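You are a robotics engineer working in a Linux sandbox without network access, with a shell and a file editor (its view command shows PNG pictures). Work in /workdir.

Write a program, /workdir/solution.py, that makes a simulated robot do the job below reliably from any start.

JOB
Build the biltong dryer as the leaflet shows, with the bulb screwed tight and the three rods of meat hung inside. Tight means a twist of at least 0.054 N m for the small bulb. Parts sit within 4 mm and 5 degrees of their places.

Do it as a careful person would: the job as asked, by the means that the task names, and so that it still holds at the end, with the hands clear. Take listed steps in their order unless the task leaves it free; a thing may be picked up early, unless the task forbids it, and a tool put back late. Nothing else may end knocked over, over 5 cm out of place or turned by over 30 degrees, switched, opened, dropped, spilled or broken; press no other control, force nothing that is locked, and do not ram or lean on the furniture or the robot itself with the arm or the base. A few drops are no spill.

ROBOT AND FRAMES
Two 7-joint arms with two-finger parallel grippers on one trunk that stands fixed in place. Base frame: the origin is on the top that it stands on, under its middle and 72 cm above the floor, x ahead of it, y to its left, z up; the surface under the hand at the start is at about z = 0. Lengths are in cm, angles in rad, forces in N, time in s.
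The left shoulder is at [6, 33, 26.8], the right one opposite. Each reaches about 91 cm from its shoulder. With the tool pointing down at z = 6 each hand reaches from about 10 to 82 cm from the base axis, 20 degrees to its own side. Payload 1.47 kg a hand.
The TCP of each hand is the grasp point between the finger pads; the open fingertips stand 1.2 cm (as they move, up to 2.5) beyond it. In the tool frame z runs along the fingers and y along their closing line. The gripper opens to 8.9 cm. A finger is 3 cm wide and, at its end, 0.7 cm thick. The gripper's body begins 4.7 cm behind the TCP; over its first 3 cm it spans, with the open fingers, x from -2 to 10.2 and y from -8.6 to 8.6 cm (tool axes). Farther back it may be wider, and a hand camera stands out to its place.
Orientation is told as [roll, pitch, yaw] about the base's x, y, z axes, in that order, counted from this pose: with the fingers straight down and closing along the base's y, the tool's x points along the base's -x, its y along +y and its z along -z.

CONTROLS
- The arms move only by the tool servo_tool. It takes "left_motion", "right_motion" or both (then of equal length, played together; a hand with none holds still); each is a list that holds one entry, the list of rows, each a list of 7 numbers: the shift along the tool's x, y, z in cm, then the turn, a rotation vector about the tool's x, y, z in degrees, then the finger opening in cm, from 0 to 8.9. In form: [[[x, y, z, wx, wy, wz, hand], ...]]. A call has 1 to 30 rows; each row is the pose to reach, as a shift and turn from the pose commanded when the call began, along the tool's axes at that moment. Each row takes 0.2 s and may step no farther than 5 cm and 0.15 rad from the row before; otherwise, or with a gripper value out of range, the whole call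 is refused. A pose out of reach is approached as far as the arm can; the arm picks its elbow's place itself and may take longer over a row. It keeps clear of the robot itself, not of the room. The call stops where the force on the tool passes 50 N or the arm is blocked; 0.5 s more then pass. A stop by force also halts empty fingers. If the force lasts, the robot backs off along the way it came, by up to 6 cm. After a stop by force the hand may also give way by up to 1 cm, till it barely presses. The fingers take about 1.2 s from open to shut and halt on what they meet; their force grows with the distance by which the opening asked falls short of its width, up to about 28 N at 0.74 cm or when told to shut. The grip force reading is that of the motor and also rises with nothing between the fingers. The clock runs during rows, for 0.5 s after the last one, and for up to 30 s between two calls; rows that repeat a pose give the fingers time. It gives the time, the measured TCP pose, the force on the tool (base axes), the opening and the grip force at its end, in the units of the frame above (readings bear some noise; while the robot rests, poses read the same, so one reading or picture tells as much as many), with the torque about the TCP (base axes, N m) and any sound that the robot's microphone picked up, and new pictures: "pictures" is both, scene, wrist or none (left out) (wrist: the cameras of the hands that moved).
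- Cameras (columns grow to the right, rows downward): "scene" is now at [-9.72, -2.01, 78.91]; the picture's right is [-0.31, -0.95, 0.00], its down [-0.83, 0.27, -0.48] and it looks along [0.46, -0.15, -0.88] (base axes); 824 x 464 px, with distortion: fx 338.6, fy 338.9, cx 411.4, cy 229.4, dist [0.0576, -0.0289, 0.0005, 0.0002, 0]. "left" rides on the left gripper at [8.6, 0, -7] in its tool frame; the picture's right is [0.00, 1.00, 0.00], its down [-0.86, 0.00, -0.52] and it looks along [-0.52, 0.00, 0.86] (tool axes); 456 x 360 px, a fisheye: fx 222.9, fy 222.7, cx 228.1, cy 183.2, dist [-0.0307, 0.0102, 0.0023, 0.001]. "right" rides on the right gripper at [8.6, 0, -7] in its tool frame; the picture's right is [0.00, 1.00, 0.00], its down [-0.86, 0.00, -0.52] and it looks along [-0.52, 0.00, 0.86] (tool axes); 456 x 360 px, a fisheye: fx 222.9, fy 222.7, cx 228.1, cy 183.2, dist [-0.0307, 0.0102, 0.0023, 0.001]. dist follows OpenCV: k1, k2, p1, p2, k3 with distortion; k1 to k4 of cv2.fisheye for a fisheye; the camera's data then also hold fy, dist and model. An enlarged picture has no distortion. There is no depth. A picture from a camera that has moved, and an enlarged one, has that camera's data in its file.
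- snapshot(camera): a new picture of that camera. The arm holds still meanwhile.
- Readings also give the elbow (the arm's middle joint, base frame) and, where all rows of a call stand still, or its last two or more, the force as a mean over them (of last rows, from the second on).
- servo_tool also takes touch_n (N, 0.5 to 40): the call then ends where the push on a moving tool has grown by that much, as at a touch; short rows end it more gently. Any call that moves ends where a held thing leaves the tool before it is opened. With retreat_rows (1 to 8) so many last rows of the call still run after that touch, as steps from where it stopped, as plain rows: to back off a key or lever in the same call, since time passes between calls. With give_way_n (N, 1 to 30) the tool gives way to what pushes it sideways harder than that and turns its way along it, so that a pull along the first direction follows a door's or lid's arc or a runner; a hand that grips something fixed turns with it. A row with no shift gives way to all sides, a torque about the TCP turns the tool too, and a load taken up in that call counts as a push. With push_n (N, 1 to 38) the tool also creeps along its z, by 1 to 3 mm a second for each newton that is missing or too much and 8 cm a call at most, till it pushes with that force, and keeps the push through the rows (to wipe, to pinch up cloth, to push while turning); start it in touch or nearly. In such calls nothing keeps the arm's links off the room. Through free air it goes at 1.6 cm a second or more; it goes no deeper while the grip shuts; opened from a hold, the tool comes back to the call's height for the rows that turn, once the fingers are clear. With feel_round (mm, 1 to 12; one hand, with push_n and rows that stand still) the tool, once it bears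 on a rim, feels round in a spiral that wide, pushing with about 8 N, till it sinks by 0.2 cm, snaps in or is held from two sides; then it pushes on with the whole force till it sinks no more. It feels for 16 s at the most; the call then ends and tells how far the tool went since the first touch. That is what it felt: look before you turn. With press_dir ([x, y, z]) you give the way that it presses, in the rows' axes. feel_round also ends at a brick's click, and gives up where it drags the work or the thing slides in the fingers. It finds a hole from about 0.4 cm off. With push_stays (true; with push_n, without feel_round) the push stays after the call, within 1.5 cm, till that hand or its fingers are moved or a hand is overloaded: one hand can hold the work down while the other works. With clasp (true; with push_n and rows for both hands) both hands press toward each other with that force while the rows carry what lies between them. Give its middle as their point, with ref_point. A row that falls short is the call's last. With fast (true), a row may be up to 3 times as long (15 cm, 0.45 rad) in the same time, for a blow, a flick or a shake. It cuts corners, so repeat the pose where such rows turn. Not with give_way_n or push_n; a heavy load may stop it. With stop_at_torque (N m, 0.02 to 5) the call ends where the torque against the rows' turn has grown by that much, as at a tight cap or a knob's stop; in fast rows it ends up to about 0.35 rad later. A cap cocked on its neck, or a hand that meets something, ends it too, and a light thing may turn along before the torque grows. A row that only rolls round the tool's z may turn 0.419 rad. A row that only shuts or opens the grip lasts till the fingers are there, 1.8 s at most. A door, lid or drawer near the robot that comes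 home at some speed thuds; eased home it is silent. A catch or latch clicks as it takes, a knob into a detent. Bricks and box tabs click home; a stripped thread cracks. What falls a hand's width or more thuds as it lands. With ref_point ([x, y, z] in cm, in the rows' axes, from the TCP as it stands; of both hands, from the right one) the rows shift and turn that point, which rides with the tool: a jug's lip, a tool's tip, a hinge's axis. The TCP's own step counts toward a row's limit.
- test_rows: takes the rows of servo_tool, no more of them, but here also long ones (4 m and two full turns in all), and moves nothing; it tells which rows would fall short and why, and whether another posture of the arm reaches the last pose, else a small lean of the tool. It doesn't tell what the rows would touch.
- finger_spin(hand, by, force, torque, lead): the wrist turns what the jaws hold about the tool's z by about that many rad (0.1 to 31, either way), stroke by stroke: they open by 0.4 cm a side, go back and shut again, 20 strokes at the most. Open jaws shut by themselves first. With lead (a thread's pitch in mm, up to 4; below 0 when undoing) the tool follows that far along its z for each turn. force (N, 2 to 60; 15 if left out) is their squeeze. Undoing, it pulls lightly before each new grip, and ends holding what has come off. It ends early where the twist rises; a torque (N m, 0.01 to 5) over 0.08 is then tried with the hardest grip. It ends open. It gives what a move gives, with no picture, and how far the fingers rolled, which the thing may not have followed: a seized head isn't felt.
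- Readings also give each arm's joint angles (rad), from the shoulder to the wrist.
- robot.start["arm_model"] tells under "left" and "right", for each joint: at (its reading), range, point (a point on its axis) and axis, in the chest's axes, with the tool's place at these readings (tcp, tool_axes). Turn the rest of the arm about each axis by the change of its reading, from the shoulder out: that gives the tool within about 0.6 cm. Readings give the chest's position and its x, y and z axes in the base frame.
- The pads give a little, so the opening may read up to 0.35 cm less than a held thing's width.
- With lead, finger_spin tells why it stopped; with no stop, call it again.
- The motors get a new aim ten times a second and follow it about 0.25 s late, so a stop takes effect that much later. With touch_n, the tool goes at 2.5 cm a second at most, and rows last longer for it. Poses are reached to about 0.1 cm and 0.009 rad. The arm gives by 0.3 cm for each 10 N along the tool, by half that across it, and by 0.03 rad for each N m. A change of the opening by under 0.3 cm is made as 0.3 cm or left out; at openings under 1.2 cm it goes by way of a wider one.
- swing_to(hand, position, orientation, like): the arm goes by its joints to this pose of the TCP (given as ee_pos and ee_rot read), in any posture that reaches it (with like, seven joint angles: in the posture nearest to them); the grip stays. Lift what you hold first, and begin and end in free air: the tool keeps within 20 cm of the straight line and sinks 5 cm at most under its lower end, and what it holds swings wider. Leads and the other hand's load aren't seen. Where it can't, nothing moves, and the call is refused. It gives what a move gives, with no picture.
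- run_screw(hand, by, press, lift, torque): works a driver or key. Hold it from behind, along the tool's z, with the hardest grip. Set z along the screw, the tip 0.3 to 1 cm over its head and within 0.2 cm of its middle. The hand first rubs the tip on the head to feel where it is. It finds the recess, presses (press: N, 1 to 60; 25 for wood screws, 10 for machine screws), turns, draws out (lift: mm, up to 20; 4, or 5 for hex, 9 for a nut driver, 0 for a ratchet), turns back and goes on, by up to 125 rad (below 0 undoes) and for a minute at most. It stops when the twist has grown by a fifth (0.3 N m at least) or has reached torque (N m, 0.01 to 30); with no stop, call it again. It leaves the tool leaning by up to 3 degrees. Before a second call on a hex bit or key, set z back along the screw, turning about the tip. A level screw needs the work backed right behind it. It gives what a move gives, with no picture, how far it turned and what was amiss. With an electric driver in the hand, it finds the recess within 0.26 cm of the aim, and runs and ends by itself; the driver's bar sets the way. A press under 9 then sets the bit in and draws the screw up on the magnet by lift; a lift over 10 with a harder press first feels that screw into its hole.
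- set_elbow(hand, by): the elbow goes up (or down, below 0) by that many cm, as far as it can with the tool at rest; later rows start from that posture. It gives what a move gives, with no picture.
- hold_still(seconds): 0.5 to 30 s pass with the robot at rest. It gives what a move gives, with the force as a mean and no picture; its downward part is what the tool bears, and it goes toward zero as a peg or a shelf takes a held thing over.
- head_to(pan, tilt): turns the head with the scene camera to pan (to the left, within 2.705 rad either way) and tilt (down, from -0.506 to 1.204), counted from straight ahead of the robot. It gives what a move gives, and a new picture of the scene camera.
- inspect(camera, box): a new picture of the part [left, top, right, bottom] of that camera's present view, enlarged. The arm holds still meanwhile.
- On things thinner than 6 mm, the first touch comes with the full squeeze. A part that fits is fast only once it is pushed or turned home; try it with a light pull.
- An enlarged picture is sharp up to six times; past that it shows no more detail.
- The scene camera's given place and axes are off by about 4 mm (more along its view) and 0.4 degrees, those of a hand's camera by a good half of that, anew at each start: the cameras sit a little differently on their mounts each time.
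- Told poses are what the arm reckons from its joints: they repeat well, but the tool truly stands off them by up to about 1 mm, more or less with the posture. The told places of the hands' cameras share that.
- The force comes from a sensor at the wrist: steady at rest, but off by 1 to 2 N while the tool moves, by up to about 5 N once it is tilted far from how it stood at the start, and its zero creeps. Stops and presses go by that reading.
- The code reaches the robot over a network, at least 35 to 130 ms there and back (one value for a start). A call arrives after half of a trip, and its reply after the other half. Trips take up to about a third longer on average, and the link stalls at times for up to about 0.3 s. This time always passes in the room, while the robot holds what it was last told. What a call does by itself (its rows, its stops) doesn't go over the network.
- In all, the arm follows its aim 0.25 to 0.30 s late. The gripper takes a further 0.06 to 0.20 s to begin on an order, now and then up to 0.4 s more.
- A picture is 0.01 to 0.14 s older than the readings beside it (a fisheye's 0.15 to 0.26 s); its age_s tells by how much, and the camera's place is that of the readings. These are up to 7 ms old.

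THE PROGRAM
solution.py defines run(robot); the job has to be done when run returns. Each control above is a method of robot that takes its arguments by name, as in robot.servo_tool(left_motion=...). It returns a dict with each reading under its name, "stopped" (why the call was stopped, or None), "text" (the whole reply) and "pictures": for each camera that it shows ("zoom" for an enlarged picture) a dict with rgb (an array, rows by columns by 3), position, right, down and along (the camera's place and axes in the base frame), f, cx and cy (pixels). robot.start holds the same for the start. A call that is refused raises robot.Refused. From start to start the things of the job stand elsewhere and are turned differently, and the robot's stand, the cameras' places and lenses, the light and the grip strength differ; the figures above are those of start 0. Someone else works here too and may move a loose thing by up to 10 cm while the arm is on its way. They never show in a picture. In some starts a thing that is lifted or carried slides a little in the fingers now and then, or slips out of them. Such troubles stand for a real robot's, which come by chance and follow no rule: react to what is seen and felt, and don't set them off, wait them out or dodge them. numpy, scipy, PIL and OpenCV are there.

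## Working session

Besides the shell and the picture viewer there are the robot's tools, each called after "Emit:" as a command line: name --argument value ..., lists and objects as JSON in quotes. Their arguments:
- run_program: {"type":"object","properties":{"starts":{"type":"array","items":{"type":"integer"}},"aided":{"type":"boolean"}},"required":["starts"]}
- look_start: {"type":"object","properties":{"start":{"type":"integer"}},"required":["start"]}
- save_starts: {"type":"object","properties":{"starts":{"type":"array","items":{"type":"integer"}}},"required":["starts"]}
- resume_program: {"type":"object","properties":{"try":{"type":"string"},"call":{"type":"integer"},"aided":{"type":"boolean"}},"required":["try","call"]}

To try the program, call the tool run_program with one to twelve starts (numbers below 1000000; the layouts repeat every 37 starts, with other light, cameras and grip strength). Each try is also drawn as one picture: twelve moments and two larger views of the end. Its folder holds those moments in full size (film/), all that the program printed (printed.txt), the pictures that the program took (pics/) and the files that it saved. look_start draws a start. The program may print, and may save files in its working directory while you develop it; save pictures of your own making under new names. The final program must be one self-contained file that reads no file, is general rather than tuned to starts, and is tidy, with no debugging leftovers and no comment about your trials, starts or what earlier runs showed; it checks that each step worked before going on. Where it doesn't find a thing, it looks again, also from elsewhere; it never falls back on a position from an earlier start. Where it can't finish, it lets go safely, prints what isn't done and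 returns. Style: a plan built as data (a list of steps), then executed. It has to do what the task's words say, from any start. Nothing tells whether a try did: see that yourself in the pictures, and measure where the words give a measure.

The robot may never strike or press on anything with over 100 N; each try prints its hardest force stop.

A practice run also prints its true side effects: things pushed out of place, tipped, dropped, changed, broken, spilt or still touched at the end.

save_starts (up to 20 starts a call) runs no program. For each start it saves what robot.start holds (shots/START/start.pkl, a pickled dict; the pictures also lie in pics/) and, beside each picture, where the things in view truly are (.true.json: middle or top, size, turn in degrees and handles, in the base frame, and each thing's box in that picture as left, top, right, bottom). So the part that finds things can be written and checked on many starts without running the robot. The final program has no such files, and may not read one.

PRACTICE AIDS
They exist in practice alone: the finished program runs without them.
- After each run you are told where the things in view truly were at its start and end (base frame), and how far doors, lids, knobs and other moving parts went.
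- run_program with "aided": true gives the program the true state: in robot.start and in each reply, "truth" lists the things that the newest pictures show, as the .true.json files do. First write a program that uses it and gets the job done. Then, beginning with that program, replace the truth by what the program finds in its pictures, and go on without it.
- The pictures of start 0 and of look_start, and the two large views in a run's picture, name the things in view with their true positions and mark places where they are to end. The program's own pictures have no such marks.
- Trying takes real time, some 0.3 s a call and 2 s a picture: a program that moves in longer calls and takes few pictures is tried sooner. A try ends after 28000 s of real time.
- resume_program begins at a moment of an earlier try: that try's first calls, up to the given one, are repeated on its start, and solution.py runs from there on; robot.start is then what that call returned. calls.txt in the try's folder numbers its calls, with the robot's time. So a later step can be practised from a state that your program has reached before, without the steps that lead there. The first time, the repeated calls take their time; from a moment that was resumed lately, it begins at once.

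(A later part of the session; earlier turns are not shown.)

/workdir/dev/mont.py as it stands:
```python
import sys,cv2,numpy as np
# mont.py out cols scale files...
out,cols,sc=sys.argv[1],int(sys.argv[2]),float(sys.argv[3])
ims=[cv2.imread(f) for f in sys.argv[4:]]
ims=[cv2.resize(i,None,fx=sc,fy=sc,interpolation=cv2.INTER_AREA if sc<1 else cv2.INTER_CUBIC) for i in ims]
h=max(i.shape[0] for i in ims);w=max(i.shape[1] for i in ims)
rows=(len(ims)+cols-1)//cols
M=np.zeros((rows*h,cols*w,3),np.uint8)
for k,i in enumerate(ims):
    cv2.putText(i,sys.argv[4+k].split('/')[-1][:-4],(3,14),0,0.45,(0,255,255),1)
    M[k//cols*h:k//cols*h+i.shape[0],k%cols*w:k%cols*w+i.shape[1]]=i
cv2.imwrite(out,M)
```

Emit:
run_program --starts '[55,18,14,36,9,4,6,13,16,19,24,25]'

```text
start 55: the program ran to its end; ended at 997 s after 522 calls; force stops 0; side effects: none; picture: runs/031_start55/film.png
truly, at the start (base frame, cm): dryer base middle [27.5, 11.4, 2.2], turned -90.0 degrees; bulb guard middle [30.9, 30.8, 3.3], turned 111.0 degrees; drip dish middle [24.5, 62.8, 1.9], turned 155.0 degrees; end board middle [43.1, 48.0, 8.1], turned 180.0 degrees; window pane middle [34.5, 48.0, 7.4], turned -90.0 degrees; drip dish middle [19.6, 41.3, 2.0], turned -173.0 degrees; end board middle [47.7, 48.0, 8.1], turned 180.0 degrees; window pane middle [38.7, 48.0, 7.4], turned -90.0 degrees; rod of biltong middle [41.4, -27.3, 8.6], turned -90.0 degrees; rod of biltong middle [45.6, -27.3, 8.6], turned -90.0 degrees; rod of biltong middle [49.8, -27.2, 8.6], turned -90.0 degrees; dryer lid middle [28.2, -27.4, 2.3], turned -90.0 degrees; round fan middle [6.3, 56.3, 1.5], turned 143.0 degrees; small bulb middle [29.1, 44.0, 3.3], turned -90.0 degrees; biltong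 dryer leaflet middle [51.4, 10.4, 13.3], turned -98.0 degrees; rod stand middle [36.4, -27.3, 7.1], turned -90.0 degrees
truly, at the end (base frame, cm): dryer base middle [27.5, 11.4, 2.2], turned -89.0 degrees; bulb guard middle [27.7, 11.4, 5.7], turned 67.0 degrees; drip dish middle [27.6, 18.2, 2.3], turned 91.0 degrees; end board middle [27.7, -0.1, 8.4], turned 91.0 degrees; drip dish middle [27.7, 4.6, 2.3], turned 90.0 degrees; end board middle [27.5, 22.9, 8.4], turned -89.0 degrees; window pane middle [22.0, 11.3, 9.1], turned -89.0 degrees; rod of biltong middle [24.4, 11.4, 10.2], turned 91.0 degrees; dryer lid middle [27.7, 11.4, 16.6], turned -89.0 degrees; round fan middle [27.8, 11.5, 18.3], turned 4.0 degrees; rod stand middle [36.3, -27.3, 7.1], turned -90.0 degrees; panel rack middle [33.5, 48.0, 1.6], turned -90.0 degrees
set the right dish in its pocket: the dish was not where it had been

start 18: the program ran to its end; ended at 921 s after 507 calls; force stops 0; side effects: none; picture: runs/031_start18/film.png
truly, at the start (base frame, cm): dryer base middle [27.5, 11.4, 2.2], turned -90.0 degrees; bulb guard middle [30.9, 30.8, 3.3], turned 111.0 degrees; drip dish middle [24.5, 62.9, 1.9], turned 155.0 degrees; end board middle [43.1, 48.0, 8.1], turned -180.0 degrees; window pane middle [34.5, 48.0, 7.4], turned -90.0 degrees; drip dish middle [19.6, 41.3, 2.0], turned -173.0 degrees; end board middle [47.7, 48.0, 8.1], turned -180.0 degrees; window pane middle [38.7, 48.0, 7.4], turned -90.0 degrees; rod of biltong middle [41.4, -27.3, 8.6], turned -90.0 degrees; rod of biltong middle [45.6, -27.3, 8.6], turned -90.0 degrees; rod of biltong middle [49.8, -27.2, 8.6], turned -90.0 degrees; dryer lid middle [28.2, -27.4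, 2.3], turned -90.0 degrees; round fan middle [6.3, 56.3, 1.5], turned 143.0 degrees; small bulb middle [29.1, 44.0, 3.3], turned -90.0 degrees; biltong dryer leaflet middle [51.4, 10.4, 13.3], turned -98.0 degrees; panel rack middle [33.5, 48.0, 1.6], turned -90.0 degrees
truly, at the end (base frame, cm): dryer base middle [27.5, 11.4, 2.2], turned -89.0 degrees; bulb guard middle [27.6, 11.5, 5.7], turned 67.0 degrees; drip dish middle [27.7, 4.6, 2.3], turned -89.0 degrees; end board middle [27.8, -0.1, 8.4], turned 90.0 degrees; drip dish middle [27.6, 18.2, 2.3], turned 90.0 degrees; end board middle [27.6, 22.9, 8.4], turned -89.0 degrees; window pane middle [22.1, 11.4, 9.1], turned -90.0 degrees; rod of biltong middle [24.3, 11.4, 10.2], turned 90.0 degrees; dryer lid middle [27.6, 11.4, 16.6], turned -89.0 degrees; round fan middle [27.6, 11.5, 18.3], turned 24.0 degrees; rod stand middle [36.3, -27.3, 7.1], turned -90.0 degrees; panel rack middle [33.5, 48.0, 1.6], turned -90.0 degrees
LEANT ['the right forearm leant on something, up to 9 N'] [-15.4  -33.23  47.49] [0.04, -0.977, 0.124, 2.499, 0.052, 1.621, 1.682]
SLIP dish (25.43 60.49 10.66 y63.5 t6.1) 385.6
set the right dish in its pocket: the dish slipped from the fingers

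start 14: the program ran to its end; ended at 879 s after 448 calls; force stops 0; side effects: none; picture: runs/031_start14/film.png
truly, at the start (base frame, cm): dryer base middle [31.1, 6.5, 2.2], turned -90.0 degrees; bulb guard middle [34.2, 32.9, 4.0], turned -90.0 degrees; drip dish middle [11.4, 43.8, 1.3], turned -16.0 degrees; end board middle [49.0, 43.9, 8.1], turned -180.0 degrees; window pane middle [40.4, 43.9, 7.4], turned -90.0 degrees; drip dish middle [31.8, 58.9, 1.8], turned 99.0 degrees; end board middle [53.6, 43.9, 8.1], turned -180.0 degrees; window pane middle [44.6, 43.9, 7.4], turned -90.0 degrees; rod of biltong middle [53.7, -31.5, 8.6], turned -94.0 degrees; rod of biltong middle [57.9, -31.8, 8.6], turned -94.0 degrees; rod of biltong middle [62.1, -32.1, 8.6], turned -94.0 degrees; dryer lid middle [33.2, -34.6, 2.2], turned -103.0 degrees; round fan middle [26.4, 36.8, 2.2], turned -90.0 degrees; small bulb middle [35.0, 39.9, 3.3], turned -90.0 degrees; panel rack middle [39.4, 43.9, 1.6], turned -90.0 degrees; biltong dryer leaflet middle [53.5, 6.5, 13.3], turned -90.0 degrees
truly, at the end (base frame, cm): dryer base middle [31.1, 6.5, 2.2], turned -90.0 degrees; bulb guard middle [31.2, 6.6, 5.7], turned -135.0 degrees; drip dish middle [31.2, 13.4, 2.3], turned -90.0 degrees; end board middle [31.2, -5.0, 8.4], turned 90.0 degrees; drip dish middle [31.2, -0.4, 2.3], turned -90.0 degrees; end board middle [31.2, 18.0, 8.4], turned -90.0 degrees; window pane middle [25.6, 6.5, 9.1], turned -90.0 degrees; rod of biltong middle [28.0, 6.5, 10.2], turned 90.0 degrees; dryer lid middle [31.2, 6.5, 16.6], turned -90.0 degrees; round fan middle [31.2, 6.6, 18.3], turned -150.0 degrees; panel rack middle [39.3, 43.9, 1.6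], turned -90.0 degrees; rod stand middle [48.6, -31.2, 7.1], turned -94.0 degrees

start 36: the program ran to its end; ended at 932 s after 441 calls; force stops 0; side effects: none; picture: runs/031_start36/film.png
truly, at the start (base frame, cm): dryer base middle [31.1, 6.5, 2.2], turned -90.0 degrees; bulb guard middle [23.6, 37.7, 4.0], turned -176.0 degrees; drip dish middle [13.8, 57.6, 1.3], turned 89.0 degrees; end board middle [48.1, 43.0, 8.1], turned -180.0 degrees; window pane middle [39.5, 43.0, 7.4], turned -90.0 degrees; drip dish middle [27.3, 45.0, 2.0], turned -90.0 degrees; end board middle [52.7, 43.0, 8.1], turned 180.0 degrees; window pane middle [43.7, 43.0, 7.4], turned -90.0 degrees; rod of biltong middle [43.5, -30.0, 8.6], turned -90.0 degrees; rod of biltong middle [47.7, -30.0, 8.6], turned -90.0 degrees; rod of biltong middle [51.9, -30.0, 8.6], turned -90.0 degrees; dryer lid middle [25.4, -38.5, 2.1], turned 96.0 degrees; round fan middle [16.6, 49.3, 1.5], turned -100.0 degrees; small bulb middle [34.1, 39.0, 3.3], turned -90.0 degrees; biltong dryer leaflet middle [53.5, 6.5, 13.3], turned -90.0 degrees; panel rack middle [38.5, 43.0, 1.6], turned -90.0 degrees
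truly, at the end (base frame, cm): dryer base middle [31.0, 6.6, 2.2], turned -90.0 degrees; bulb guard middle [31.2, 6.6, 5.7], turned 124.0 degrees; drip dish middle [31.2, -0.3, 2.3], turned -90.0 degrees; end board middle [31.2, -4.9, 8.4], turned 90.0 degrees; drip dish middle [31.2, 13.3, 2.3], turned -90.0 degrees; end board middle [31.2, 18.1, 8.4], turned -90.0 degrees; window pane middle [25.7, 6.6, 9.1], turned -90.0 degrees; rod of biltong middle [28.0, 6.6, 10.2], turned 90.0 degrees; dryer lid middle [31.2, 6.6, 16.6], turned 90.0 degrees; round fan middle [31.2, 6.5, 18.3], turned 140.0 degrees; rod stand middle [38.4, -30.0, 7.1], turned -90.0 degrees; panel rack middle [38.4, 43.0, 1.6], turned -90.0 degrees

start 9: the program ran to its end; ended at 981 s after 467 calls; force stops 0; side effects: none; picture: runs/031_start9/film.png
truly, at the start (base frame, cm): dryer base middle [31.1, 1.5, 2.2], turned -90.0 degrees; bulb guard middle [34.1, 28.4, 4.0], turned -90.0 degrees; drip dish middle [34.0, 51.2, 2.0], turned -28.0 degrees; end board middle [49.0, 39.3, 8.1], turned 180.0 degrees; window pane middle [40.4, 39.4, 7.4], turned -90.0 degrees; drip dish middle [25.5, 39.1, 2.0], turned -91.0 degrees; end board middle [53.6, 39.3, 8.1], turned 180.0 degrees; window pane middle [44.6, 39.3, 7.4], turned -90.0 degrees; rod of biltong middle [47.1, -39.5, 8.6], turned -102.0 degrees; rod of biltong middle [51.2, -40.3, 8.6], turned -102.0 degrees; rod of biltong middle [55.3, -41.2, 8.6], turned -102.0 degrees; dryer lid middle [25.8, -40.5, 2.1], turned 82.0 degrees; round fan middle [22.5, 52.4, 2.1], turned 122.0 degrees; small bulb middle [35.0, 35.4, 3.3], turned -90.0 degrees; biltong dryer leaflet middle [56.0, 1.3, 13.3], turned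 -87.0 degrees; panel rack middle [39.4, 39.4, 1.6], turned -90.0 degrees
truly, at the end (base frame, cm): dryer base middle [31.1, 1.6, 2.2], turned -90.0 degrees; bulb guard middle [31.2, 1.6, 5.7], turned -120.0 degrees; drip dish middle [31.3, -5.3, 2.3], turned 90.0 degrees; end board middle [31.2, -9.9, 8.4], turned 90.0 degrees; drip dish middle [31.3, 8.4, 2.3], turned -90.0 degrees; end board middle [31.3, 13.1, 8.4], turned -90.0 degrees; window pane middle [25.7, 1.5, 9.1], turned -90.0 degrees; rod of biltong middle [28.1, 1.6, 10.2], turned 90.0 degrees; dryer lid middle [31.3, 1.5, 16.6], turned 90.0 degrees; round fan middle [31.3, 1.5, 18.3], turned 2.0 degrees; rod stand middle [42.1, -38.5, 7.1], turned -101.0 degrees; panel rack middle [39.4, 39.4, 1.6], turned -90.0 degrees
SLIP end board (48.99 39.37 15.70 y-0.1 t0.2) 434.9
stand the right end board in its slot: the end board slipped from the fingers
SLIP end board (53.72 39.32 15.91 y-0.3 t0.6) 489.9
stand the left end board in its slot: the end board slipped from the fingers

start 4: the program ran to its end; ended at 953 s after 469 calls; force stops 0; side effects: none; picture: runs/031_start4/film.png
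truly, at the start (base frame, cm): dryer base middle [31.0, -13.5, 2.2], turned -90.0 degrees; bulb guard middle [61.0, 15.8, 3.3], turned -131.0 degrees; drip dish middle [24.5, 36.6, 2.0], turned 144.0 degrees; end board middle [48.1, 23.0, 8.1], turned 180.0 degrees; window pane middle [39.5, 23.0, 7.4], turned -90.0 degrees; drip dish middle [24.6, 24.6, 2.0], turned -26.0 degrees; end board middle [52.7, 23.0, 8.1], turned 180.0 degrees; window pane middle [43.7, 23.0, 7.4], turned -90.0 degrees; rod of biltong middle [51.4, -51.2, 8.6], turned -89.0 degrees; rod of biltong middle [55.6, -51.2, 8.6], turned -89.0 degrees; rod of biltong middle [59.8, -51.1, 8.6], turned -89.0 degrees; dryer lid middle [34.3, -56.9, 2.3], turned -166.0 degrees; round fan middle [18.0, 13.5, 1.5], turned -90.0 degrees; small bulb middle [34.1, 19.0, 3.3], turned -90.0 degrees; panel rack middle [38.5, 23.0, 1.6], turned -90.0 degrees; biltong dryer leaflet middle [54.5, -14.7, 13.3], turned -90.0 degrees
truly, at the end (base frame, cm): dryer base middle [30.9, -13.3, 2.2], turned -91.0 degrees; bulb guard middle [31.1, -13.3, 5.7], turned -177.0 degrees; drip dish middle [31.0, -20.2, 2.3], turned 89.0 degrees; end board middle [30.9, -24.9, 8.4], turned 89.0 degrees; window pane middle [36.6, -13.5, 9.1], turned -91.0 degrees; drip dish middle [31.1, -6.6, 2.3], turned 89.0 degrees; end board middle [31.3, -1.9, 8.4], turned -91.0 degrees; window pane middle [25.5, -13.3, 9.1], turned -91.0 degrees; rod of biltong middle [34.3, -13.3, 10.2], turned -91.0 degrees; rod of biltong middle [27.9, -13.4, 10.2], turned 89.0 degrees; rod of biltong middle [31.1, -13.3, 10.2], turned -91.0 degrees; dryer lid middle [31.7, -34.7, 10.5], turned -112.0 degrees; round fan middle [18.0, 13.5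, 1.5], turned -90.0 degrees; panel rack middle [38.5, 23.0, 1.6], turned -90.0 degrees; rod stand middle [46.4, -51.3, 7.1], turned -89.0 degrees
SLIP lid (32.76 -24.75 18.86 y-20.9 t0.1) 807.2
put on the lid: the lid slipped from the fingers
GIVE UP 11 the lid is nowhere to be seen

start 6: the program ran to its end; ended at 1010 s after 514 calls; force stops 0; side effects: none; picture: runs/031_start6/film.png
truly, at the start (base frame, cm): dryer base middle [26.0, -18.5, 2.2], turned -90.0 degrees; bulb guard middle [28.3, 7.0, 4.0], turned -90.0 degrees; drip dish middle [24.4, 26.8, 2.0], turned 89.0 degrees; end board middle [43.1, 18.0, 8.1], turned 180.0 degrees; window pane middle [34.5, 18.0, 7.4], turned -90.0 degrees; drip dish middle [5.2, 18.5, 1.3], turned 161.0 degrees; end board middle [47.7, 18.0, 8.1], turned 180.0 degrees; window pane middle [38.7, 18.0, 7.4], turned -90.0 degrees; rod of biltong middle [38.5, -56.5, 8.6], turned -94.0 degrees; rod of biltong middle [42.7, -56.8, 8.6], turned -94.0 degrees; rod of biltong middle [46.9, -57.0, 8.6], turned -94.0 degrees; dryer lid middle [21.7, -61.4, 2.3], turned 58.0 degrees; round fan middle [26.4, 36.1, 1.5], turned 124.0 degrees; small bulb middle [29.1, 14.0, 3.3], turned -90.0 degrees; biltong dryer leaflet middle [47.6, -18.5, 13.3], turned -90.0 degrees; panel rack middle [33.5, 18.0, 1.6], turned -90.0 degrees
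truly, at the end (base frame, cm): dryer base middle [26.0, -18.4, 2.2], turned -90.0 degrees; bulb guard middle [26.2, -18.4, 5.7], turned -104.0 degrees; drip dish middle [26.2, -11.6, 2.3], turned -90.0 degrees; end board middle [26.2, -29.9, 8.4], turned 90.0 degrees; drip dish middle [26.2, -25.3, 2.3], turned -90.0 degrees; end board middle [26.2, -6.9, 8.4], turned -90.0 degrees; window pane middle [20.7, -18.4, 9.1], turned -90.0 degrees; rod of biltong middle [23.0, -18.4, 10.2], turned 90.0 degrees; dryer lid middle [26.2, -18.5, 16.6], turned 90.0 degrees; round fan middle [26.3, -18.5, 18.3], turned 79.0 degrees; rod stand middle [33.4, -56.1, 7.1], turned -93.0 degrees; panel rack middle [33.4, 18.0, 1.6], turned -90.0 degrees
SLIP lid (21.63 -61.28 14.18 y-31.9 t0.4) 827.6
put on the lid: the lid slipped from the fingers
SLIP fan (26.51 36.10 14.28 y0.3 t0.5) 901.4
set the fan in the collar: the fan slipped from the fingers
set the fan in the collar: the fan was not where it had been

start 13: the program ran to its end; ended at 889 s after 451 calls; force stops 0; side effects: none; picture: runs/031_start13/film.png
truly, at the start (base frame, cm): dryer base middle [31.1, -13.5, 2.2], turned -90.0 degrees; bulb guard middle [32.9, 5.8, 3.3], turned 10.0 degrees; drip dish middle [21.2, 36.9, 1.9], turned -154.0 degrees; end board middle [47.9, 24.5, 8.1], turned 180.0 degrees; window pane middle [39.3, 24.6, 7.4], turned -90.0 degrees; drip dish middle [27.1, 26.7, 2.0], turned -90.0 degrees; end board middle [52.5, 24.5, 8.1], turned 180.0 degrees; window pane middle [43.5, 24.6, 7.4], turned -90.0 degrees; rod of biltong middle [44.1, -51.1, 8.6], turned -91.0 degrees; rod of biltong middle [48.3, -51.2, 8.6], turned -91.0 degrees; rod of biltong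 middle [52.5, -51.3, 8.6], turned -91.0 degrees; dryer lid middle [28.4, -60.2, 2.2], turned 92.0 degrees; round fan middle [34.1, 39.4, 2.0], turned 94.0 degrees; small bulb middle [33.8, 20.7, 3.3], turned -90.0 degrees; biltong dryer leaflet middle [55.9, -12.3, 13.3], turned -88.0 degrees; panel rack middle [38.3, 24.6, 1.6], turned -90.0 degrees
truly, at the end (base frame, cm): dryer base middle [30.9, -13.4, 2.2], turned -90.0 degrees; bulb guard middle [31.1, -13.4, 5.7], turned -6.0 degrees; drip dish middle [31.1, -20.1, 2.3], turned 90.0 degrees; end board middle [31.0, -24.9, 8.4], turned 90.0 degrees; drip dish middle [31.2, -6.6, 2.3], turned -90.0 degrees; end board middle [31.1, -1.9, 8.4], turned -90.0 degrees; window pane middle [25.5, -13.4, 9.1], turned -90.0 degrees; rod of biltong middle [27.8, -13.4, 10.2], turned 90.0 degrees; dryer lid middle [31.1, -13.4, 16.6], turned -90.0 degrees; round fan middle [31.1, -13.4, 18.3], turned 18.0 degrees; rod stand middle [38.8, -50.9, 7.1], turned -91.0 degrees; panel rack middle [38.2, 24.6, 1.6], turned -91.0 degrees

start 16: the program ran to its end; ended at 1233 s after 647 calls; force stops 0; side effects: none; picture: runs/031_start16/film.png
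truly, at the start (base frame, cm): dryer base middle [31.0, -8.5, 2.2], turned -90.0 degrees; bulb guard middle [33.3, 37.1, 4.0], turned -91.0 degrees; drip dish middle [30.4, 46.1, 1.3], turned 108.0 degrees; end board middle [48.1, 28.0, 8.1], turned 180.0 degrees; window pane middle [39.5, 28.0, 7.4], turned -90.0 degrees; drip dish middle [26.6, 24.8, 2.0], turned -96.0 degrees; end board middle [52.7, 28.0, 8.1], turned 180.0 degrees; window pane middle [43.7, 28.0, 7.4], turned -90.0 degrees; rod of biltong middle [42.5, -46.2, 8.6], turned -90.0 degrees; rod of biltong middle [46.7, -46.1, 8.6], turned -90.0 degrees; rod of biltong middle [50.9, -46.1, 8.6], turned -90.0 degrees; dryer lid middle [29.1, -51.8, 2.3], turned -109.0 degrees; round fan middle [6.1, 18.9, 1.5], turned -134.0 degrees; small bulb middle [34.1, 24.0, 3.3], turned -90.0 degrees; panel rack middle [38.5, 28.0, 1.6], turned -90.0 degrees; biltong dryer leaflet middle [55.4, -9.4, 13.3], turned -91.0 degrees
truly, at the end (base frame, cm): dryer base middle [31.0, -8.3, 2.2], turned -90.0 degrees; bulb guard middle [31.2, -8.3, 5.7], turned -171.0 degrees; drip dish middle [31.2, -15.1, 2.3], turned 90.0 degrees; end board middle [31.2, -19.8, 8.4], turned 90.0 degrees; window pane middle [36.7, -8.3, 9.1], turned -90.0 degrees; drip dish middle [31.2, -1.6, 2.3], turned -91.0 degrees; end board middle [31.2, 3.2, 8.4], turned -90.0 degrees; window pane middle [25.6, -8.3, 9.1], turned -90.0 degrees; rod of biltong middle [34.3, -8.3, 10.2], turned -90.0 degrees; rod of biltong middle [27.7, -8.2, 10.2], turned 90.0 degrees; rod of biltong middle [31.2, -8.3, 10.2], turned -90.0 degrees; dryer lid middle [31.1, -8.3, 16.6], turned -90.0 degrees; round fan middle [8.9, -6.8, 1.5], turned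 86.0 degrees; rod stand middle [37.2, -46.1, 7.1], turned -90.0 degrees; panel rack middle [38.4, 28.0, 1.6], turned -90.0 degrees
SLIP dish (30.45 46.03 15.68 y17.9 t2.3) 374.7
set the right dish in its pocket: the dish slipped from the fingers
set the right dish in its pocket: the dish was not where it had been
SLIP pane (43.76 28.14 14.88 y0.0 t1.0) 626.5
slide the near pane down its grooves: the pane slipped from the fingers
slide the near pane down its grooves: the pane does not go in
SLIP fan (19.58 -1.91 19.91 y20.3 t0.8) 1104.2
set the fan in the collar: the fan slipped from the fingers
GIVE UP 12 the fan is nowhere to be seen

start 19: the program ran to its end; ended at 871 s after 431 calls; force stops 0; side effects: none; picture: runs/031_start19/film.png
truly, at the start (base frame, cm): dryer base middle [31.0, -13.5, 2.2], turned -90.0 degrees; bulb guard middle [33.3, 13.1, 4.0], turned -91.0 degrees; drip dish middle [30.3, 39.8, 1.8], turned -134.0 degrees; end board middle [48.3, 23.9, 8.1], turned 179.0 degrees; window pane middle [39.7, 24.0, 7.4], turned -91.0 degrees; drip dish middle [10.6, 20.2, 1.3], turned 8.0 degrees; end board middle [52.9, 23.8, 8.1], turned 179.0 degrees; window pane middle [43.9, 24.0, 7.4], turned -91.0 degrees; rod of biltong middle [43.5, -50.0, 8.6], turned -90.0 degrees; rod of biltong middle [47.7, -50.0, 8.6], turned -90.0 degrees; rod of biltong middle [51.9, -50.0, 8.6], turned -90.0 degrees; dryer lid middle [28.3, -57.3, 2.3], turned -112.0 degrees; round fan middle [6.7, 10.5, 1.5], turned -169.0 degrees; small bulb middle [34.3, 20.1, 3.3], turned -91.0 degrees; biltong dryer leaflet middle [54.1, -13.3, 13.3], turned -91.0 degrees; rod stand middle [38.5, -50.0, 7.1], turned -90.0 degrees
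truly, at the end (base frame, cm): dryer base middle [31.0, -13.5, 2.2], turned -90.0 degrees; bulb guard middle [31.2, -13.5, 5.7], turned -121.0 degrees; drip dish middle [31.1, -6.6, 2.3], turned -90.0 degrees; end board middle [31.1, -24.9, 8.4], turned 90.0 degrees; drip dish middle [31.2, -20.3, 2.3], turned -90.0 degrees; end board middle [31.1, -1.9, 8.4], turned -90.0 degrees; window pane middle [25.6, -13.4, 9.1], turned -90.0 degrees; rod of biltong middle [27.8, -13.4, 10.2], turned 90.0 degrees; dryer lid middle [31.2, -13.4, 16.6], turned -90.0 degrees; round fan middle [31.2, -13.4, 18.3], turned -153.0 degrees; rod stand middle [38.4, -50.0, 7.1], turned -90.0 degrees; panel rack middle [38.8, 24.1, 1.6], turned -91.0 degrees

start 24: the program ran to its end; ended at 892 s after 438 calls; force stops 0; side effects: none; picture: runs/031_start24/film.png
truly, at the start (base frame, cm): dryer base middle [31.1, -3.5, 2.2], turned -90.0 degrees; bulb guard middle [38.4, 49.4, 3.3], turned -17.0 degrees; drip dish middle [19.9, 44.5, 1.8], turned 63.0 degrees; end board middle [48.1, 33.0, 8.1], turned 180.0 degrees; window pane middle [39.5, 33.0, 7.4], turned -90.0 degrees; drip dish middle [24.3, 33.9, 2.0], turned -78.0 degrees; end board middle [52.7, 33.0, 8.1], turned 180.0 degrees; window pane middle [43.7, 33.0, 7.4], turned -90.0 degrees; rod of biltong middle [43.5, -40.0, 8.6], turned -90.0 degrees; rod of biltong middle [47.7, -40.0, 8.6], turned -90.0 degrees; rod of biltong middle [51.9, -40.0, 8.6], turned -90.0 degrees; dryer lid middle [25.2, -48.1, 2.2], turned -96.0 degrees; round fan middle [25.5, 26.0, 2.2], turned -90.0 degrees; small bulb middle [34.1, 29.0, 3.3], turned -90.0 degrees; biltong dryer leaflet middle [54.6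, -3.7, 13.3], turned -90.0 degrees; panel rack middle [38.5, 33.0, 1.6], turned -90.0 degrees
truly, at the end (base frame, cm): dryer base middle [31.1, -3.2, 2.2], turned -94.0 degrees; bulb guard middle [31.3, -3.1, 5.7], turned -95.0 degrees; drip dish middle [30.7, -10.0, 2.3], turned -94.0 degrees; end board middle [30.5, -14.6, 8.4], turned 86.0 degrees; drip dish middle [31.7, 3.5, 2.3], turned -94.0 degrees; end board middle [32.0, 8.3, 8.4], turned -94.0 degrees; window pane middle [25.7, -2.8, 9.1], turned -94.0 degrees; rod of biltong middle [27.9, -2.9, 10.2], turned 86.0 degrees; dryer lid middle [31.2, -3.2, 16.6], turned -94.0 degrees; round fan middle [31.2, -3.3, 18.3], turned -94.0 degrees; rod stand middle [38.4, -40.0, 7.1], turned -90.0 degrees; panel rack middle [38.5, 33.0, 1.6], turned -90.0 degrees

start 25: the program ran to its end; ended at 912 s after 442 calls; force stops 0; side effects: none; picture: runs/031_start25/film.png
truly, at the start (base frame, cm): dryer base middle [31.0, -3.5, 2.2], turned -90.0 degrees; bulb guard middle [63.1, 24.4, 3.3], turned 146.0 degrees; drip dish middle [24.3, 45.9, 2.0], turned 16.0 degrees; end board middle [48.1, 33.0, 8.1], turned 180.0 degrees; window pane middle [39.5, 33.0, 7.4], turned -90.0 degrees; drip dish middle [33.4, 47.8, 1.9], turned 180.0 degrees; end board middle [52.7, 33.0, 8.1], turned 180.0 degrees; window pane middle [43.7, 33.0, 7.4], turned -90.0 degrees; rod of biltong middle [45.6, -42.4, 8.6], turned -96.0 degrees; rod of biltong middle [49.7, -42.9, 8.6], turned -96.0 degrees; rod of biltong middle [53.9, -43.3, 8.6], turned -96.0 degrees; dryer lid middle [26.3, -47.9, 2.2], turned -97.0 degrees; round fan middle [17.5, 24.8, 1.5], turned -76.0 degrees; small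 bulb middle [34.1, 29.0, 3.3], turned -90.0 degrees; panel rack middle [38.5, 33.0, 1.6], turned -90.0 degrees; biltong dryer leaflet middle [53.5, -3.5, 13.3], turned -90.0 degrees
truly, at the end (base frame, cm): dryer base middle [31.0, -3.5, 2.2], turned -90.0 degrees; bulb guard middle [31.2, -3.5, 5.7], turned 100.0 degrees; drip dish middle [31.2, 3.3, 2.3], turned -90.0 degrees; end board middle [31.1, -14.9, 8.4], turned 90.0 degrees; drip dish middle [31.2, -10.3, 2.3], turned -90.0 degrees; end board middle [31.2, 8.0, 8.4], turned -90.0 degrees; window pane middle [25.6, -3.4, 9.1], turned -90.0 degrees; rod of biltong middle [27.9, -3.4, 10.2], turned 90.0 degrees; dryer lid middle [31.1, -3.5, 16.6], turned -90.0 degrees; round fan middle [31.1, -3.4, 18.3], turned -91.0 degrees; rod stand middle [40.4, -41.9, 7.1], turned -96.0 degrees; panel rack middle [38.5, 33.0, 1.6], turned -90.0 degrees
```

```bash
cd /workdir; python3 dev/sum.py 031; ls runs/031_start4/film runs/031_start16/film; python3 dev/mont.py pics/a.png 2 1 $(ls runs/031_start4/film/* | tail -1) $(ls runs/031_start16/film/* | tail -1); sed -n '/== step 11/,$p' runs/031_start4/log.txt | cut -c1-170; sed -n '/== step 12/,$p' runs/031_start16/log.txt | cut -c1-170
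```

```text
start13 survey nr0 tnp0 calls43 | 6:low×5
start14 survey nr0 tnp0 calls57 | 
start16 survey nr0 tnp0 calls42 | 3:TS1,TNP1,SLIP1,FAIL1,ex0.44 6:low×2 7:low×11,TS1,TNP1,SLIP1 12:low×0,TS1,TNP2,SLIP1
start18 survey nr0 tnp0 calls80 | 3:TS1,TNP1,SLIP1
start19 survey nr0 tnp0 calls47 | 
start24 survey nr0 tnp0 calls46 | 7:low×2
start25 survey nr0 tnp0 calls47 | 5:low×2 7:low×2,err0.28/0.01
start36 survey nr0 tnp0 calls57 | 11:base0.59
start4 survey nr0 tnp0 calls45 | 11:low×0,TS1,TNP3,SLIP1
start55 survey nr0 tnp0 calls79 | 3:FAIL1,ex0.43 4:low×2
start6 survey nr0 tnp0 calls45 | 3:nr11,or1 4:nr15,or1 11:TS1,TNP1,SLIP1 12:TS1,TNP1,SLIP1,FAIL1
start9 survey nr0 tnp0 calls50 | 4:TS1,TNP1,SLIP1 5:low×2,TS1,TNP1,SLIP1
runs/031_start16/film:
00_0s.png
01_44s.png
02_95s.png
03_157s.png
04_279s.png
05_347s.png
06_466s.png
07_576s.png
08_798s.png
09_1098s.png
10_1129s.png
11_1233s.png

runs/031_start4/film:
00_0s.png
01_25s.png
02_55s.png
03_119s.png
04_164s.png
05_256s.png
06_327s.png
07_409s.png
08_509s.png
09_704s.png
10_828s.png
11_953s.png
== step 11 put on the lid calls 374 cpu 258 [-0.127, 0.105]
  take right (34.23 -56.85 4.67 y119.0 t0.4) put (31.13 -13.41 19.05 y-166.1 t0.1)
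   examine lid 0.87 0.87 0.87 (34.25 -56.87 0.71 y-76.0 t0.4) -> (34.26 -56.83 0.80 y-76.1 t0.1) 146
   examine lid 0.95 (34.26 -56.83 0.80 y-76.1 t0.1) -> (34.27 -56.86 0.83 y-76.0 t0.2) 148
   near 0.99
   gripped 801.2 [34.22, -56.89, 4.85] F [0.2, 0.5, -0.5] T [0.06, -0.07, 0.05] w 5.36   
   examine lid 0.85 (34.27 -56.86 0.83 y-76.0 t0.2) -> (34.26 -56.86 0.83 y-76.1 t0.1) 149
   travel stop 807.2 [32.75, -24.75, 22.82] F [0.3, 0.3, -0.1] T [-0.06, 0.07, 0.02] w 1.6 the held thing left the tool; the comman  
   travel not possible right (31.13 -13.41 21.05 y-166.1 t0.1)
SLIP lid (32.76 -24.75 18.86 y-20.9 t0.1) 807.2
put on the lid: the lid slipped from the fingers
   cand lid 0.10 0.25 (30.70 -34.43 7.10 y-92.2 t24.8)
   cand lid 0.09 0.27 (32.93 -34.63 6.28 y-25.0 t25.2)
   elbow left [ 6.9 30.2 56.4] 0.412 None
   elbow left [ 3.52 30.79 56.4 ] 0.44 None
   elbow right [ 22.7  -34.6   51.41] -0.572 None
   travel not possible right (40.28 -64.13 31.64 y-134.2 t2.9)
   travel not possible right (30.74 -68.37 32.14 y180.0 t11.5)
   elbow right [ -4.   -30.69  54.82] -0.312 None
   cand lid 0.14 0.26 (30.30 23.66 0.00 y-0.3 t2.5)
   cand lid 0.12 0.19 (30.31 33.29 0.23 y-0.0 t2.1)
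GIVE UP 11 the lid is nowhere to be seen
== step 12 set the fan in the collar calls 541 cpu 415 [0.061, 0.145]
   elbow right [ -3.59 -29.9   54.79] -0.161 None
  take left (6.22 18.87 3.86 y119.1 t29.7) put (31.16 -8.36 20.42 y149.8 t29.9)
   elbow left [ 0.62 38.31 55.6 ] 0.279 None
   examine fan 0.95 0.95 0.77 (6.05 18.75 0.26 y-0.0 t3.4) -> (6.02 18.93 -0.01 y0.0 t0.1) 212
   examine fan 0.91 (6.02 18.93 -0.01 y0.0 t0.1) -> (5.99 19.06 -0.09 y0.0 t0.4) 214
   near 0.98
   gripped 1100.0 [5.94, 19.04, 3.56] F [0.2, 0.8, 1.0] T [-0.16, 0.03, 0.05] w 5.61   
   examine fan 0.91 (5.99 19.06 -0.09 y0.0 t0.4) -> (5.96 18.93 -0.05 y0.0 t0.4) 215
   travel stop 1104.2 [19.53, -1.89, 23.51] F [-0.2, 0.7, 0.6] T [-0.15, -0.02, 0.04] w 2.61 the held thing left the tool; the comman  
   travel not possible left (31.16 -8.36 22.97 y149.8 t29.9)
SLIP fan (19.58 -1.91 19.91 y20.3 t0.8) 1104.2
set the fan in the collar: the fan slipped from the fingers
   elbow left [-4.39 40.49 53.7 ] 0.281 None
   cand fan 0.26 0.26 (8.94 -6.86 0.19 y-90.5 t3.3)
   cand fan 0.25 0.26 (8.69 -7.16 0.10 y-0.0 t11.7)
   cand fan 0.22 0.26 (10.12 -7.36 1.54 y-127.1 t27.4)
   cand fan 0.22 0.29 (8.10 -6.90 0.31 y96.8 t21.1)
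   elbow left [18.69 30.11 53.59] -0.408 None
   elbow left [-0.79 34.22 55.81] -0.211 None
   elbow left [ 1.49 30.39 56.09] 0.417 None
   elbow right [  5.2  -31.11  56.51] 0.41 None
   elbow right [ 20.7  -34.01  52.69] -0.417 None
   elbow right [  4.9  -35.72  56.4 ] -0.55 None
   travel not possible right (30.80 -63.32 31.99 y180.0 t11.5)
   cand fan 0.20 0.32 (8.59 -6.28 -0.17 y-0.0 t8.4)
GIVE UP 12 the fan is nowhere to be seen
```

View /workdir/pics/a.png

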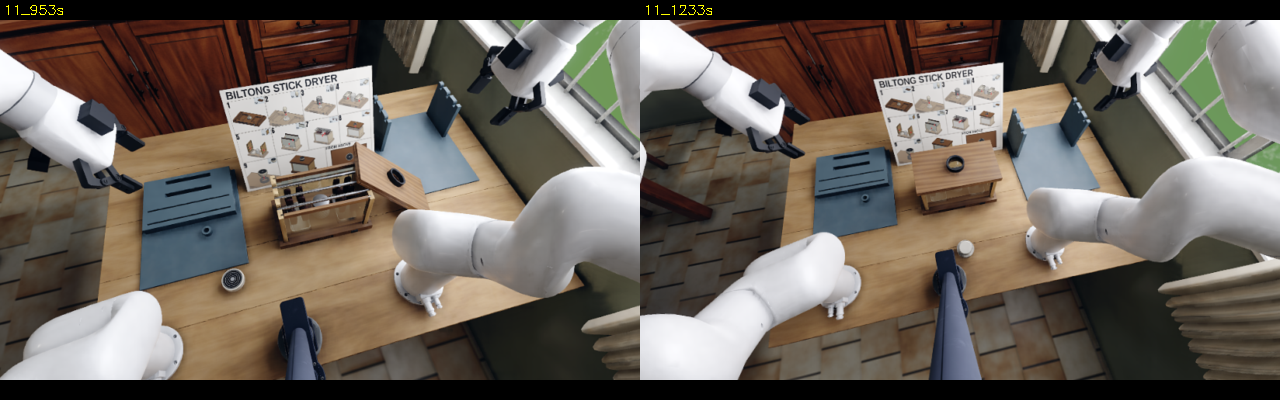

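```bash
cd /workdir && sed -n '/== step 0/,/== step 1 /p' runs/031_start24/log.txt | cut -c1-210; echo; sed -n '/== step 0/,/== step 1 /p' runs/029_start50/log.txt | grep -E "spin|base|lower"| cut -c1-210; echo; sed -n '/== step 7/,/== step 8/p' runs/031_start16/log.txt | grep -v -E "cand|elbow| base " | cut -c1-170
```

```text
== step 0 screw in the bulb calls 46 cpu 68 [-0.386, -0.309]
  take left (34.12 29.04 5.71 y29.9 t9.7) put (31.24 -3.51 8.03 y15.0 t9.8)
   elbow left [-7.61 38.1  52.8 ] -0.091 None
   examine rack 0.72 (38.52 33.03 -0.01 y-0.1 t0.0) -> (38.48 33.00 -0.04 y-0.1 t0.1) 17
   examine bulb 0.73 (34.08 29.01 0.76 y-0.1 t0.1) -> (34.14 29.06 0.76 y-0.1 t0.1) 16
   examine bulb 0.77 (34.14 29.06 0.76 y-0.1 t0.1) -> (34.15 29.08 0.72 y-0.1 t0.2) 19
   near 0.87
   gripped 122.8 [34.2, 29.07, 5.6] F [0.0, -0.2, 0.3] T [0.03, 0.01, 0.0] w 2.52   
   examine bulb 0.62 (34.15 29.08 0.72 y-0.1 t0.2) -> (34.02 28.96 0.73 y-0.1 t0.1) 20
   base 0.88 (31.23 -3.45 -0.02 y-0.0 t0.0)
   sight (31.23 -3.45 -0.03 y-0.0 t0.0) held 0.63 [ 0.232 -0.004 -0.076  0.002 -0.065 -0.   ] ['0.84', '0.75', '1.00'] 21
   stop 134.1 [31.43, -3.4, 8.61] F [0.3, -0.5, 0.6] T [0.09, 0.05, -0.01] w 2.52 the force on the tool changed by as much  
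   lowered to 0.68 (0, 0)
   spin None 6.004 (31.16 -3.44 8.98 y140.8 t0.2) [0.651, 0.133, 0.316, 2.328, -0.061, 0.686, 0.328] 169.7
   spin None 6.004 (31.14 -3.43 8.70 y-22.9 t0.2) [0.346, 0.164, 0.623, 2.327, -0.155, 0.684, -2.459] 191.0
   elbow left [13.41 27.11 55.01] 0.623 None
   spin None 6.004 (31.12 -3.27 8.45 y-6.4 t0.7) [0.016, 0.243, 0.949, 2.316, -0.297, 0.714, -2.073] 221.6
   elbow left [12.22 26.01 55.08] 0.269 None
   spin the twist at the wrist rose to the torque asked for 0.559 (31.33 -3.26 8.41 y115.2 t0.2) [0.789, 0.141, 0.171, 2.334, -0.035, 0.67, -0.147] 247.2
   spin the twist at the wrist rose to the torque asked for 0.017 (31.33 -3.43 8.43 y106.4 t0.3) [0.771, 0.145, 0.192, 2.327, -0.038, 0.67, -0.293] 261.0
   base 0.94 (31.21 -3.08 -0.01 y-3.8 t0.1)
   examine bulb 0.69 0.68 (31.21 -3.08 3.09 y-18.9 t0.1) -> (31.23 -3.12 3.07 y-18.9 t0.2) 26
   placed [ 0.032 -0.026 -0.011  0.004 -0.     0.   ]
== step 1 set the guard over the bulb calls 88 cpu 82 [0.204, -0.309]

   base 0.94 (31.25 -13.43 0.02 y-0.0 t0.0)
   lowered to 0.60 (0, 0)
   spin None 6.004 (30.98 -13.37 8.92 y-45.0 t0.4) [0.442, 0.466, 0.693, 1.97, -0.4, 0.846, -2.576] 160.7
   spin None 6.004 (30.98 -13.33 8.74 y-28.7 t0.3) [0.386, 0.494, 0.754, 1.969, -0.443, 0.857, -2.262] 189.9
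   spin None 6.004 (30.99 -13.27 8.44 y-12.5 t0.3) [0.426, 0.476, 0.703, 1.979, -0.405, 0.833, -2.007] 220.4
   spin the twist at the wrist rose to the torque asked for 0.524 (31.24 -13.24 8.46 y5.9 t0.2) [0.599, 0.424, 0.508, 1.986, -0.286, 0.799, -1.77] 236.8
   spin the twist at the wrist rose to the torque asked for 0.017 (31.21 -13.24 8.41 y0.2 t0.2) [0.944, 0.379, 0.136, 1.991, -0.077, 0.778, -2.012] 251.8
   base 0.89 (31.08 -13.12 0.01 y-2.4 t0.1)

== step 7 slide the near pane down its grooves calls 292 cpu 202 [0.377, -0.37]
  take left (43.62 27.98 13.63 y90.0 t0.2) put (25.62 -8.17 15.29 y89.7 t0.1)
   examine rack 0.75 (38.37 27.99 -0.12 y0.0 t0.2) -> (38.37 28.04 -0.11 y0.1 t0.3) 109
   examine pane 0.79 (43.57 28.05 0.57 y0.1 t0.3) -> (43.67 28.06 0.55 y0.1 t0.3) 108
   examine pane 0.86 (43.67 28.06 0.55 y0.1 t0.3) -> (43.76 28.06 0.53 y0.1 t0.6) 111
   near 0.94
   gripped 623.7 [43.59, 28.04, 13.62] F [-0.3, 0.6, 0.1] T [-0.04, -0.01, 0.03] w 0.76   
   examine pane 0.71 (43.76 28.06 0.53 y0.1 t0.6) -> (43.74 28.07 0.53 y-0.1 t0.7) 112
   travel stop 626.5 [43.55, 28.07, 27.96] F [-0.4, 0.6, -0.4] T [-0.09, -0.03, 0.01] w 0.0 the held thing left the tool; the comman  
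   travel not possible left (25.62 -8.17 29.89 y89.7 t0.1)
SLIP pane (43.76 28.14 14.88 y0.0 t1.0) 626.5
slide the near pane down its grooves: the pane slipped from the fingers
  take left (43.62 28.02 13.60 y-89.9 t0.6) put (25.62 -8.17 15.29 y89.7 t0.1)
   examine pane 0.78 0.76 0.78 (43.76 28.06 0.53 y0.1 t0.6) -> (43.58 28.00 0.59 y0.2 t0.4) 113
   examine pane 0.88 (43.58 28.00 0.59 y0.2 t0.4) -> (43.52 28.02 0.58 y0.1 t0.6) 115
   near 0.97
   gripped 645.2 [43.68, 27.97, 13.68] F [-0.1, 0.9, -0.1] T [-0.23, -0.03, -0.06] w 0.76   
   examine pane 0.72 (43.52 28.02 0.58 y0.1 t0.6) -> (43.50 27.99 0.58 y0.1 t0.6) 116
   sight (31.18 -8.23 -0.18 y-0.3 t0.1) held 0.78 [ 0.017 -0.004  0.059  0.006 -0.001  0.003] ['0.78', '0.80', '0.81'] 117
   stop 663.2 [25.74, -8.17, 28.61] F [-0.3, 0.8, 0.0] T [0.0, 0.06, 0.05] w 0.76 the force on the tool changed by as much  
   lowered to 13.25 (0, 0)
   sight (31.18 -8.22 -0.17 y-0.3 t0.1) held 0.74 [-0.013  0.001 -0.009  0.001 -0.     0.001] ['0.80', '0.80', '0.71'] 120
   stop 671.4 [25.63, -8.18, 28.65] F [0.0, 0.5, 0.6] T [0.13, 0.06, 0.08] w 0.76 the force on the tool changed by as much  
   lowered to 13.29 (0, 0)
   sight (31.17 -8.19 -0.17 y-0.3 t0.1) held 0.78 [-0.004 -0.007  0.008  0.003 -0.005 -0.003] ['0.82', '0.81', '0.83'] 123
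   stop 679.3 [25.72, -8.04, 28.62] F [-0.1, 0.6, -1.5] T [-0.1, 0.0, 0.01] w 0.76 the force on the tool changed by as much  
   lowered to 13.25 (0, 0.15)
   sight (31.18 -8.22 -0.18 y-0.3 t0.1) held 0.80 [ 0.     0.002 -0.027  0.001 -0.012  0.   ] ['0.88', '0.81', '0.77'] 126
   stop 688.0 [25.75, -8.48, 28.75] F [0.1, 0.5, -0.6] T [-0.14, -0.03, 0.05] w 0.76 the force on the tool changed by as much  
   lowered to 13.42 (0, -0.15)
   sight (31.15 -8.19 -0.20 y-0.3 t0.1) held 0.76 [ 0.023 -0.007 -0.095 -0.009 -0.001  0.006] ['0.67', '0.83', '0.69'] 129
   stop 697.0 [25.77, -8.14, 28.57] F [-0.3, 0.9, -1.5] T [-0.12, -0.03, 0.02] w 0.76 the force on the tool changed by as much  
   lowered to 13.36 (0.1, 0)
   sight (31.21 -8.24 -0.20 y-0.3 t0.1) held 0.73 [-0.053  0.002  0.112  0.006 -0.006 -0.007] ['0.84', '0.74', '0.73'] 132
   stop 705.0 [25.55, -8.23, 28.76] F [-0.5, 0.6, -0.8] T [-0.07, -0.06, 0.02] w 0.76 the force on the tool changed by as much  
   lowered to 13.43 (-0.1, 0)
   sight (31.19 -8.25 -0.18 y-0.3 t0.1) held 0.75 [0.009 0.005 0.003 0.001 0.004 0.002] ['0.84', '0.81', '0.72'] 135
   stop 714.7 [25.73, -7.94, 28.66] F [-0.2, 0.7, -0.4] T [-0.03, -0.06, 0.07] w 0.76 the force on the tool changed by as much  
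   lowered to 13.31 (0, 0.3)
   sight (31.17 -8.21 -0.19 y-0.3 t0.1) held 0.76 [ 0.     0.002  0.     0.002 -0.003 -0.   ] ['0.88', '0.74', '0.75'] 138
   stop 723.2 [25.67, -8.58, 28.76] F [-0.1, 1.0, -0.1] T [-0.24, -0.04, 0.03] w 0.76 the force on the tool changed by as much  
   lowered to 13.41 (0, -0.3)
   sight (31.20 -8.20 -0.18 y-0.3 t0.1) held 0.76 [-0.033 -0.004 -0.    -0.02  -0.002 -0.003] ['0.88', '0.58', '0.84'] 141
   stop 732.5 [25.84, -8.26, 28.75] F [0.0, 0.5, -1.1] T [-0.07, 0.03, 0.01] w 0.76 the force on the tool changed by as much  
   lowered to 13.40 (0.2, 0)
   sight (31.14 -8.17 -0.19 y-0.4 t0.1) held 0.73 [ 0.054 -0.02  -0.023  0.005  0.002  0.006] ['0.81', '0.74', '0.70'] 144
   stop 741.9 [25.44, -8.07, 28.6] F [-0.3, 0.7, -1.1] T [-0.08, -0.02, 0.01] w 0.76 the force on the tool changed by as much  
   lowered to 13.28 (-0.2, 0)
   sight (31.18 -8.20 -0.18 y-0.2 t0.1) held 0.76 [-0.035  0.025 -0.017 -0.008 -0.004 -0.003] ['0.77', '0.56', '0.80'] 147
slide the near pane down its grooves: the pane does not go in
   stop 757.4 [43.69, 27.94, 16.05] F [-0.2, 1.0, 0.9] T [0.15, 0.08, 0.04] w 0.76 the force on the tool changed by as much  
  take left (43.69 27.90 16.04 y90.3 t0.8) put (25.68 -8.19 15.30 y89.8 t0.1)
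   examine pane 0.49 0.66 0.75 (43.52 27.96 2.96 y0.3 t0.8) -> (43.51 28.06 0.57 y0.2 t0.2) 150
   examine pane 0.82 (43.51 28.06 0.57 y0.2 t0.2) -> (43.60 28.17 0.48 y0.3 t0.5) 152
   near 0.97
   gripped 783.0 [43.54, 28.09, 13.49] F [0.0, 0.7, -0.2] T [-0.09, 0.04, -0.01] w 0.76   
   examine pane 0.73 (43.60 28.17 0.48 y0.3 t0.5) -> (43.54 28.15 0.49 y0.2 t0.5) 153
   sight (31.14 -8.22 -0.17 y-0.3 t0.1) held 0.71 [-0.01  -0.022 -0.199  0.004  0.005  0.007] ['0.68', '0.81', '0.72'] 154
   stop 811.2 [25.65, -8.24, 15.22] F [0.5, 0.4, 0.7] T [0.05, -0.08, -0.07] w 0.76 the force on the tool changed by as much  
   lowered to 0.10 (0, 0)
   examine pane 0.76 0.77 (25.66 -8.17 2.22 y-0.0 t0.1) -> (25.82 -8.25 2.32 y0.2 t0.8) 159
   placed [ 0.16  -0.075  0.096 -0.003 -0.014  0.004]
== step 8 hang the far rod in its notches calls 419 cpu 295 [0.524, -0.37]
```

```bash
cd /workdir && grep -B6 -A3 LEANT runs/031_start18/log.txt | cut -c1-200; for s in 18 55 14 36 9; do echo $s $(grep -c "near wall" runs/031_start$s/log.txt) $(grep "near wall" runs/031_start$s/log.txt | awk '{print $3}' | sort -n | head -3) elbows $(grep -c elbow runs/031_start$s/log.txt); done; cat runs/030_start55/pics/*scene.json | head -c 1500
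```

```text
   elbow right [ 12.8  -31.9   55.79] 0.122 None
   near wall 8.9 0.127 7
   elbow right [  6.   -32.31  56.59] 0.126 None
   near wall 9.7 0.19 6
   elbow right [ -7.6  -31.39  53.21] 0.19 None
   near wall 12.6 0.225 8
LEANT ['the right forearm leant on something, up to 9 N'] [-15.4  -33.23  47.49] [0.04, -0.977, 0.124, 2.499, 0.052, 1.621, 1.682]
   elbow right [-15.4  -33.23  47.49] 0.124 None
   near wall 7.9 0.152 5
   elbow right [-13.7  -33.21  49.12] 0.152 None
18 46 2.8 4.2 4.3 elbows 47
55 46 2.9 3.7 4.0 elbows 47
14 9 10.5 11.9 12.2 elbows 22
36 6 9.3 9.7 12.0 elbows 20
9 0 elbows 17
{"position": [-10.44, -7.0, 82.6], "right": [-0.7836, -0.6212, 0.0], "down": [-0.3515, 0.4434, -0.8245], "along": [0.5122, -0.6462, -0.5658], "f": 318.1, "cx": 411.4, "cy": 229.4, "fy": 318.4, "dist": [0.0576, -0.0289, 0.0005, 0.0002, 0], "model": "radial", "age_s": 0.024}{"position": [-14.42, -9.07, 83.52], "right": [-0.9852, -0.1712, 0.0], "down": [-0.082, 0.4723, -0.8776], "along": [0.1502, -0.8647, -0.4793], "f": 318.1, "cx": 411.4, "cy": 229.4, "fy": 318.4, "dist": [0.0576, -0.0289, 0.0005, 0.0002, 0], "model": "radial", "age_s": 0.032}{"position": [-9.26, -4.61, 80.92], "right": [-0.5646, -0.8254, 0.0], "down": [-0.5907, 0.404, -0.6984], "along": [0.5765, -0.3943, -0.7157], "f": 318.1, "cx": 411.4, "cy": 229.4, "fy": 318.4, "dist": [0.0576, -0.0289, 0.0005, 0.0002, 0], "model": "radial", "age_s": 0.054}
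```

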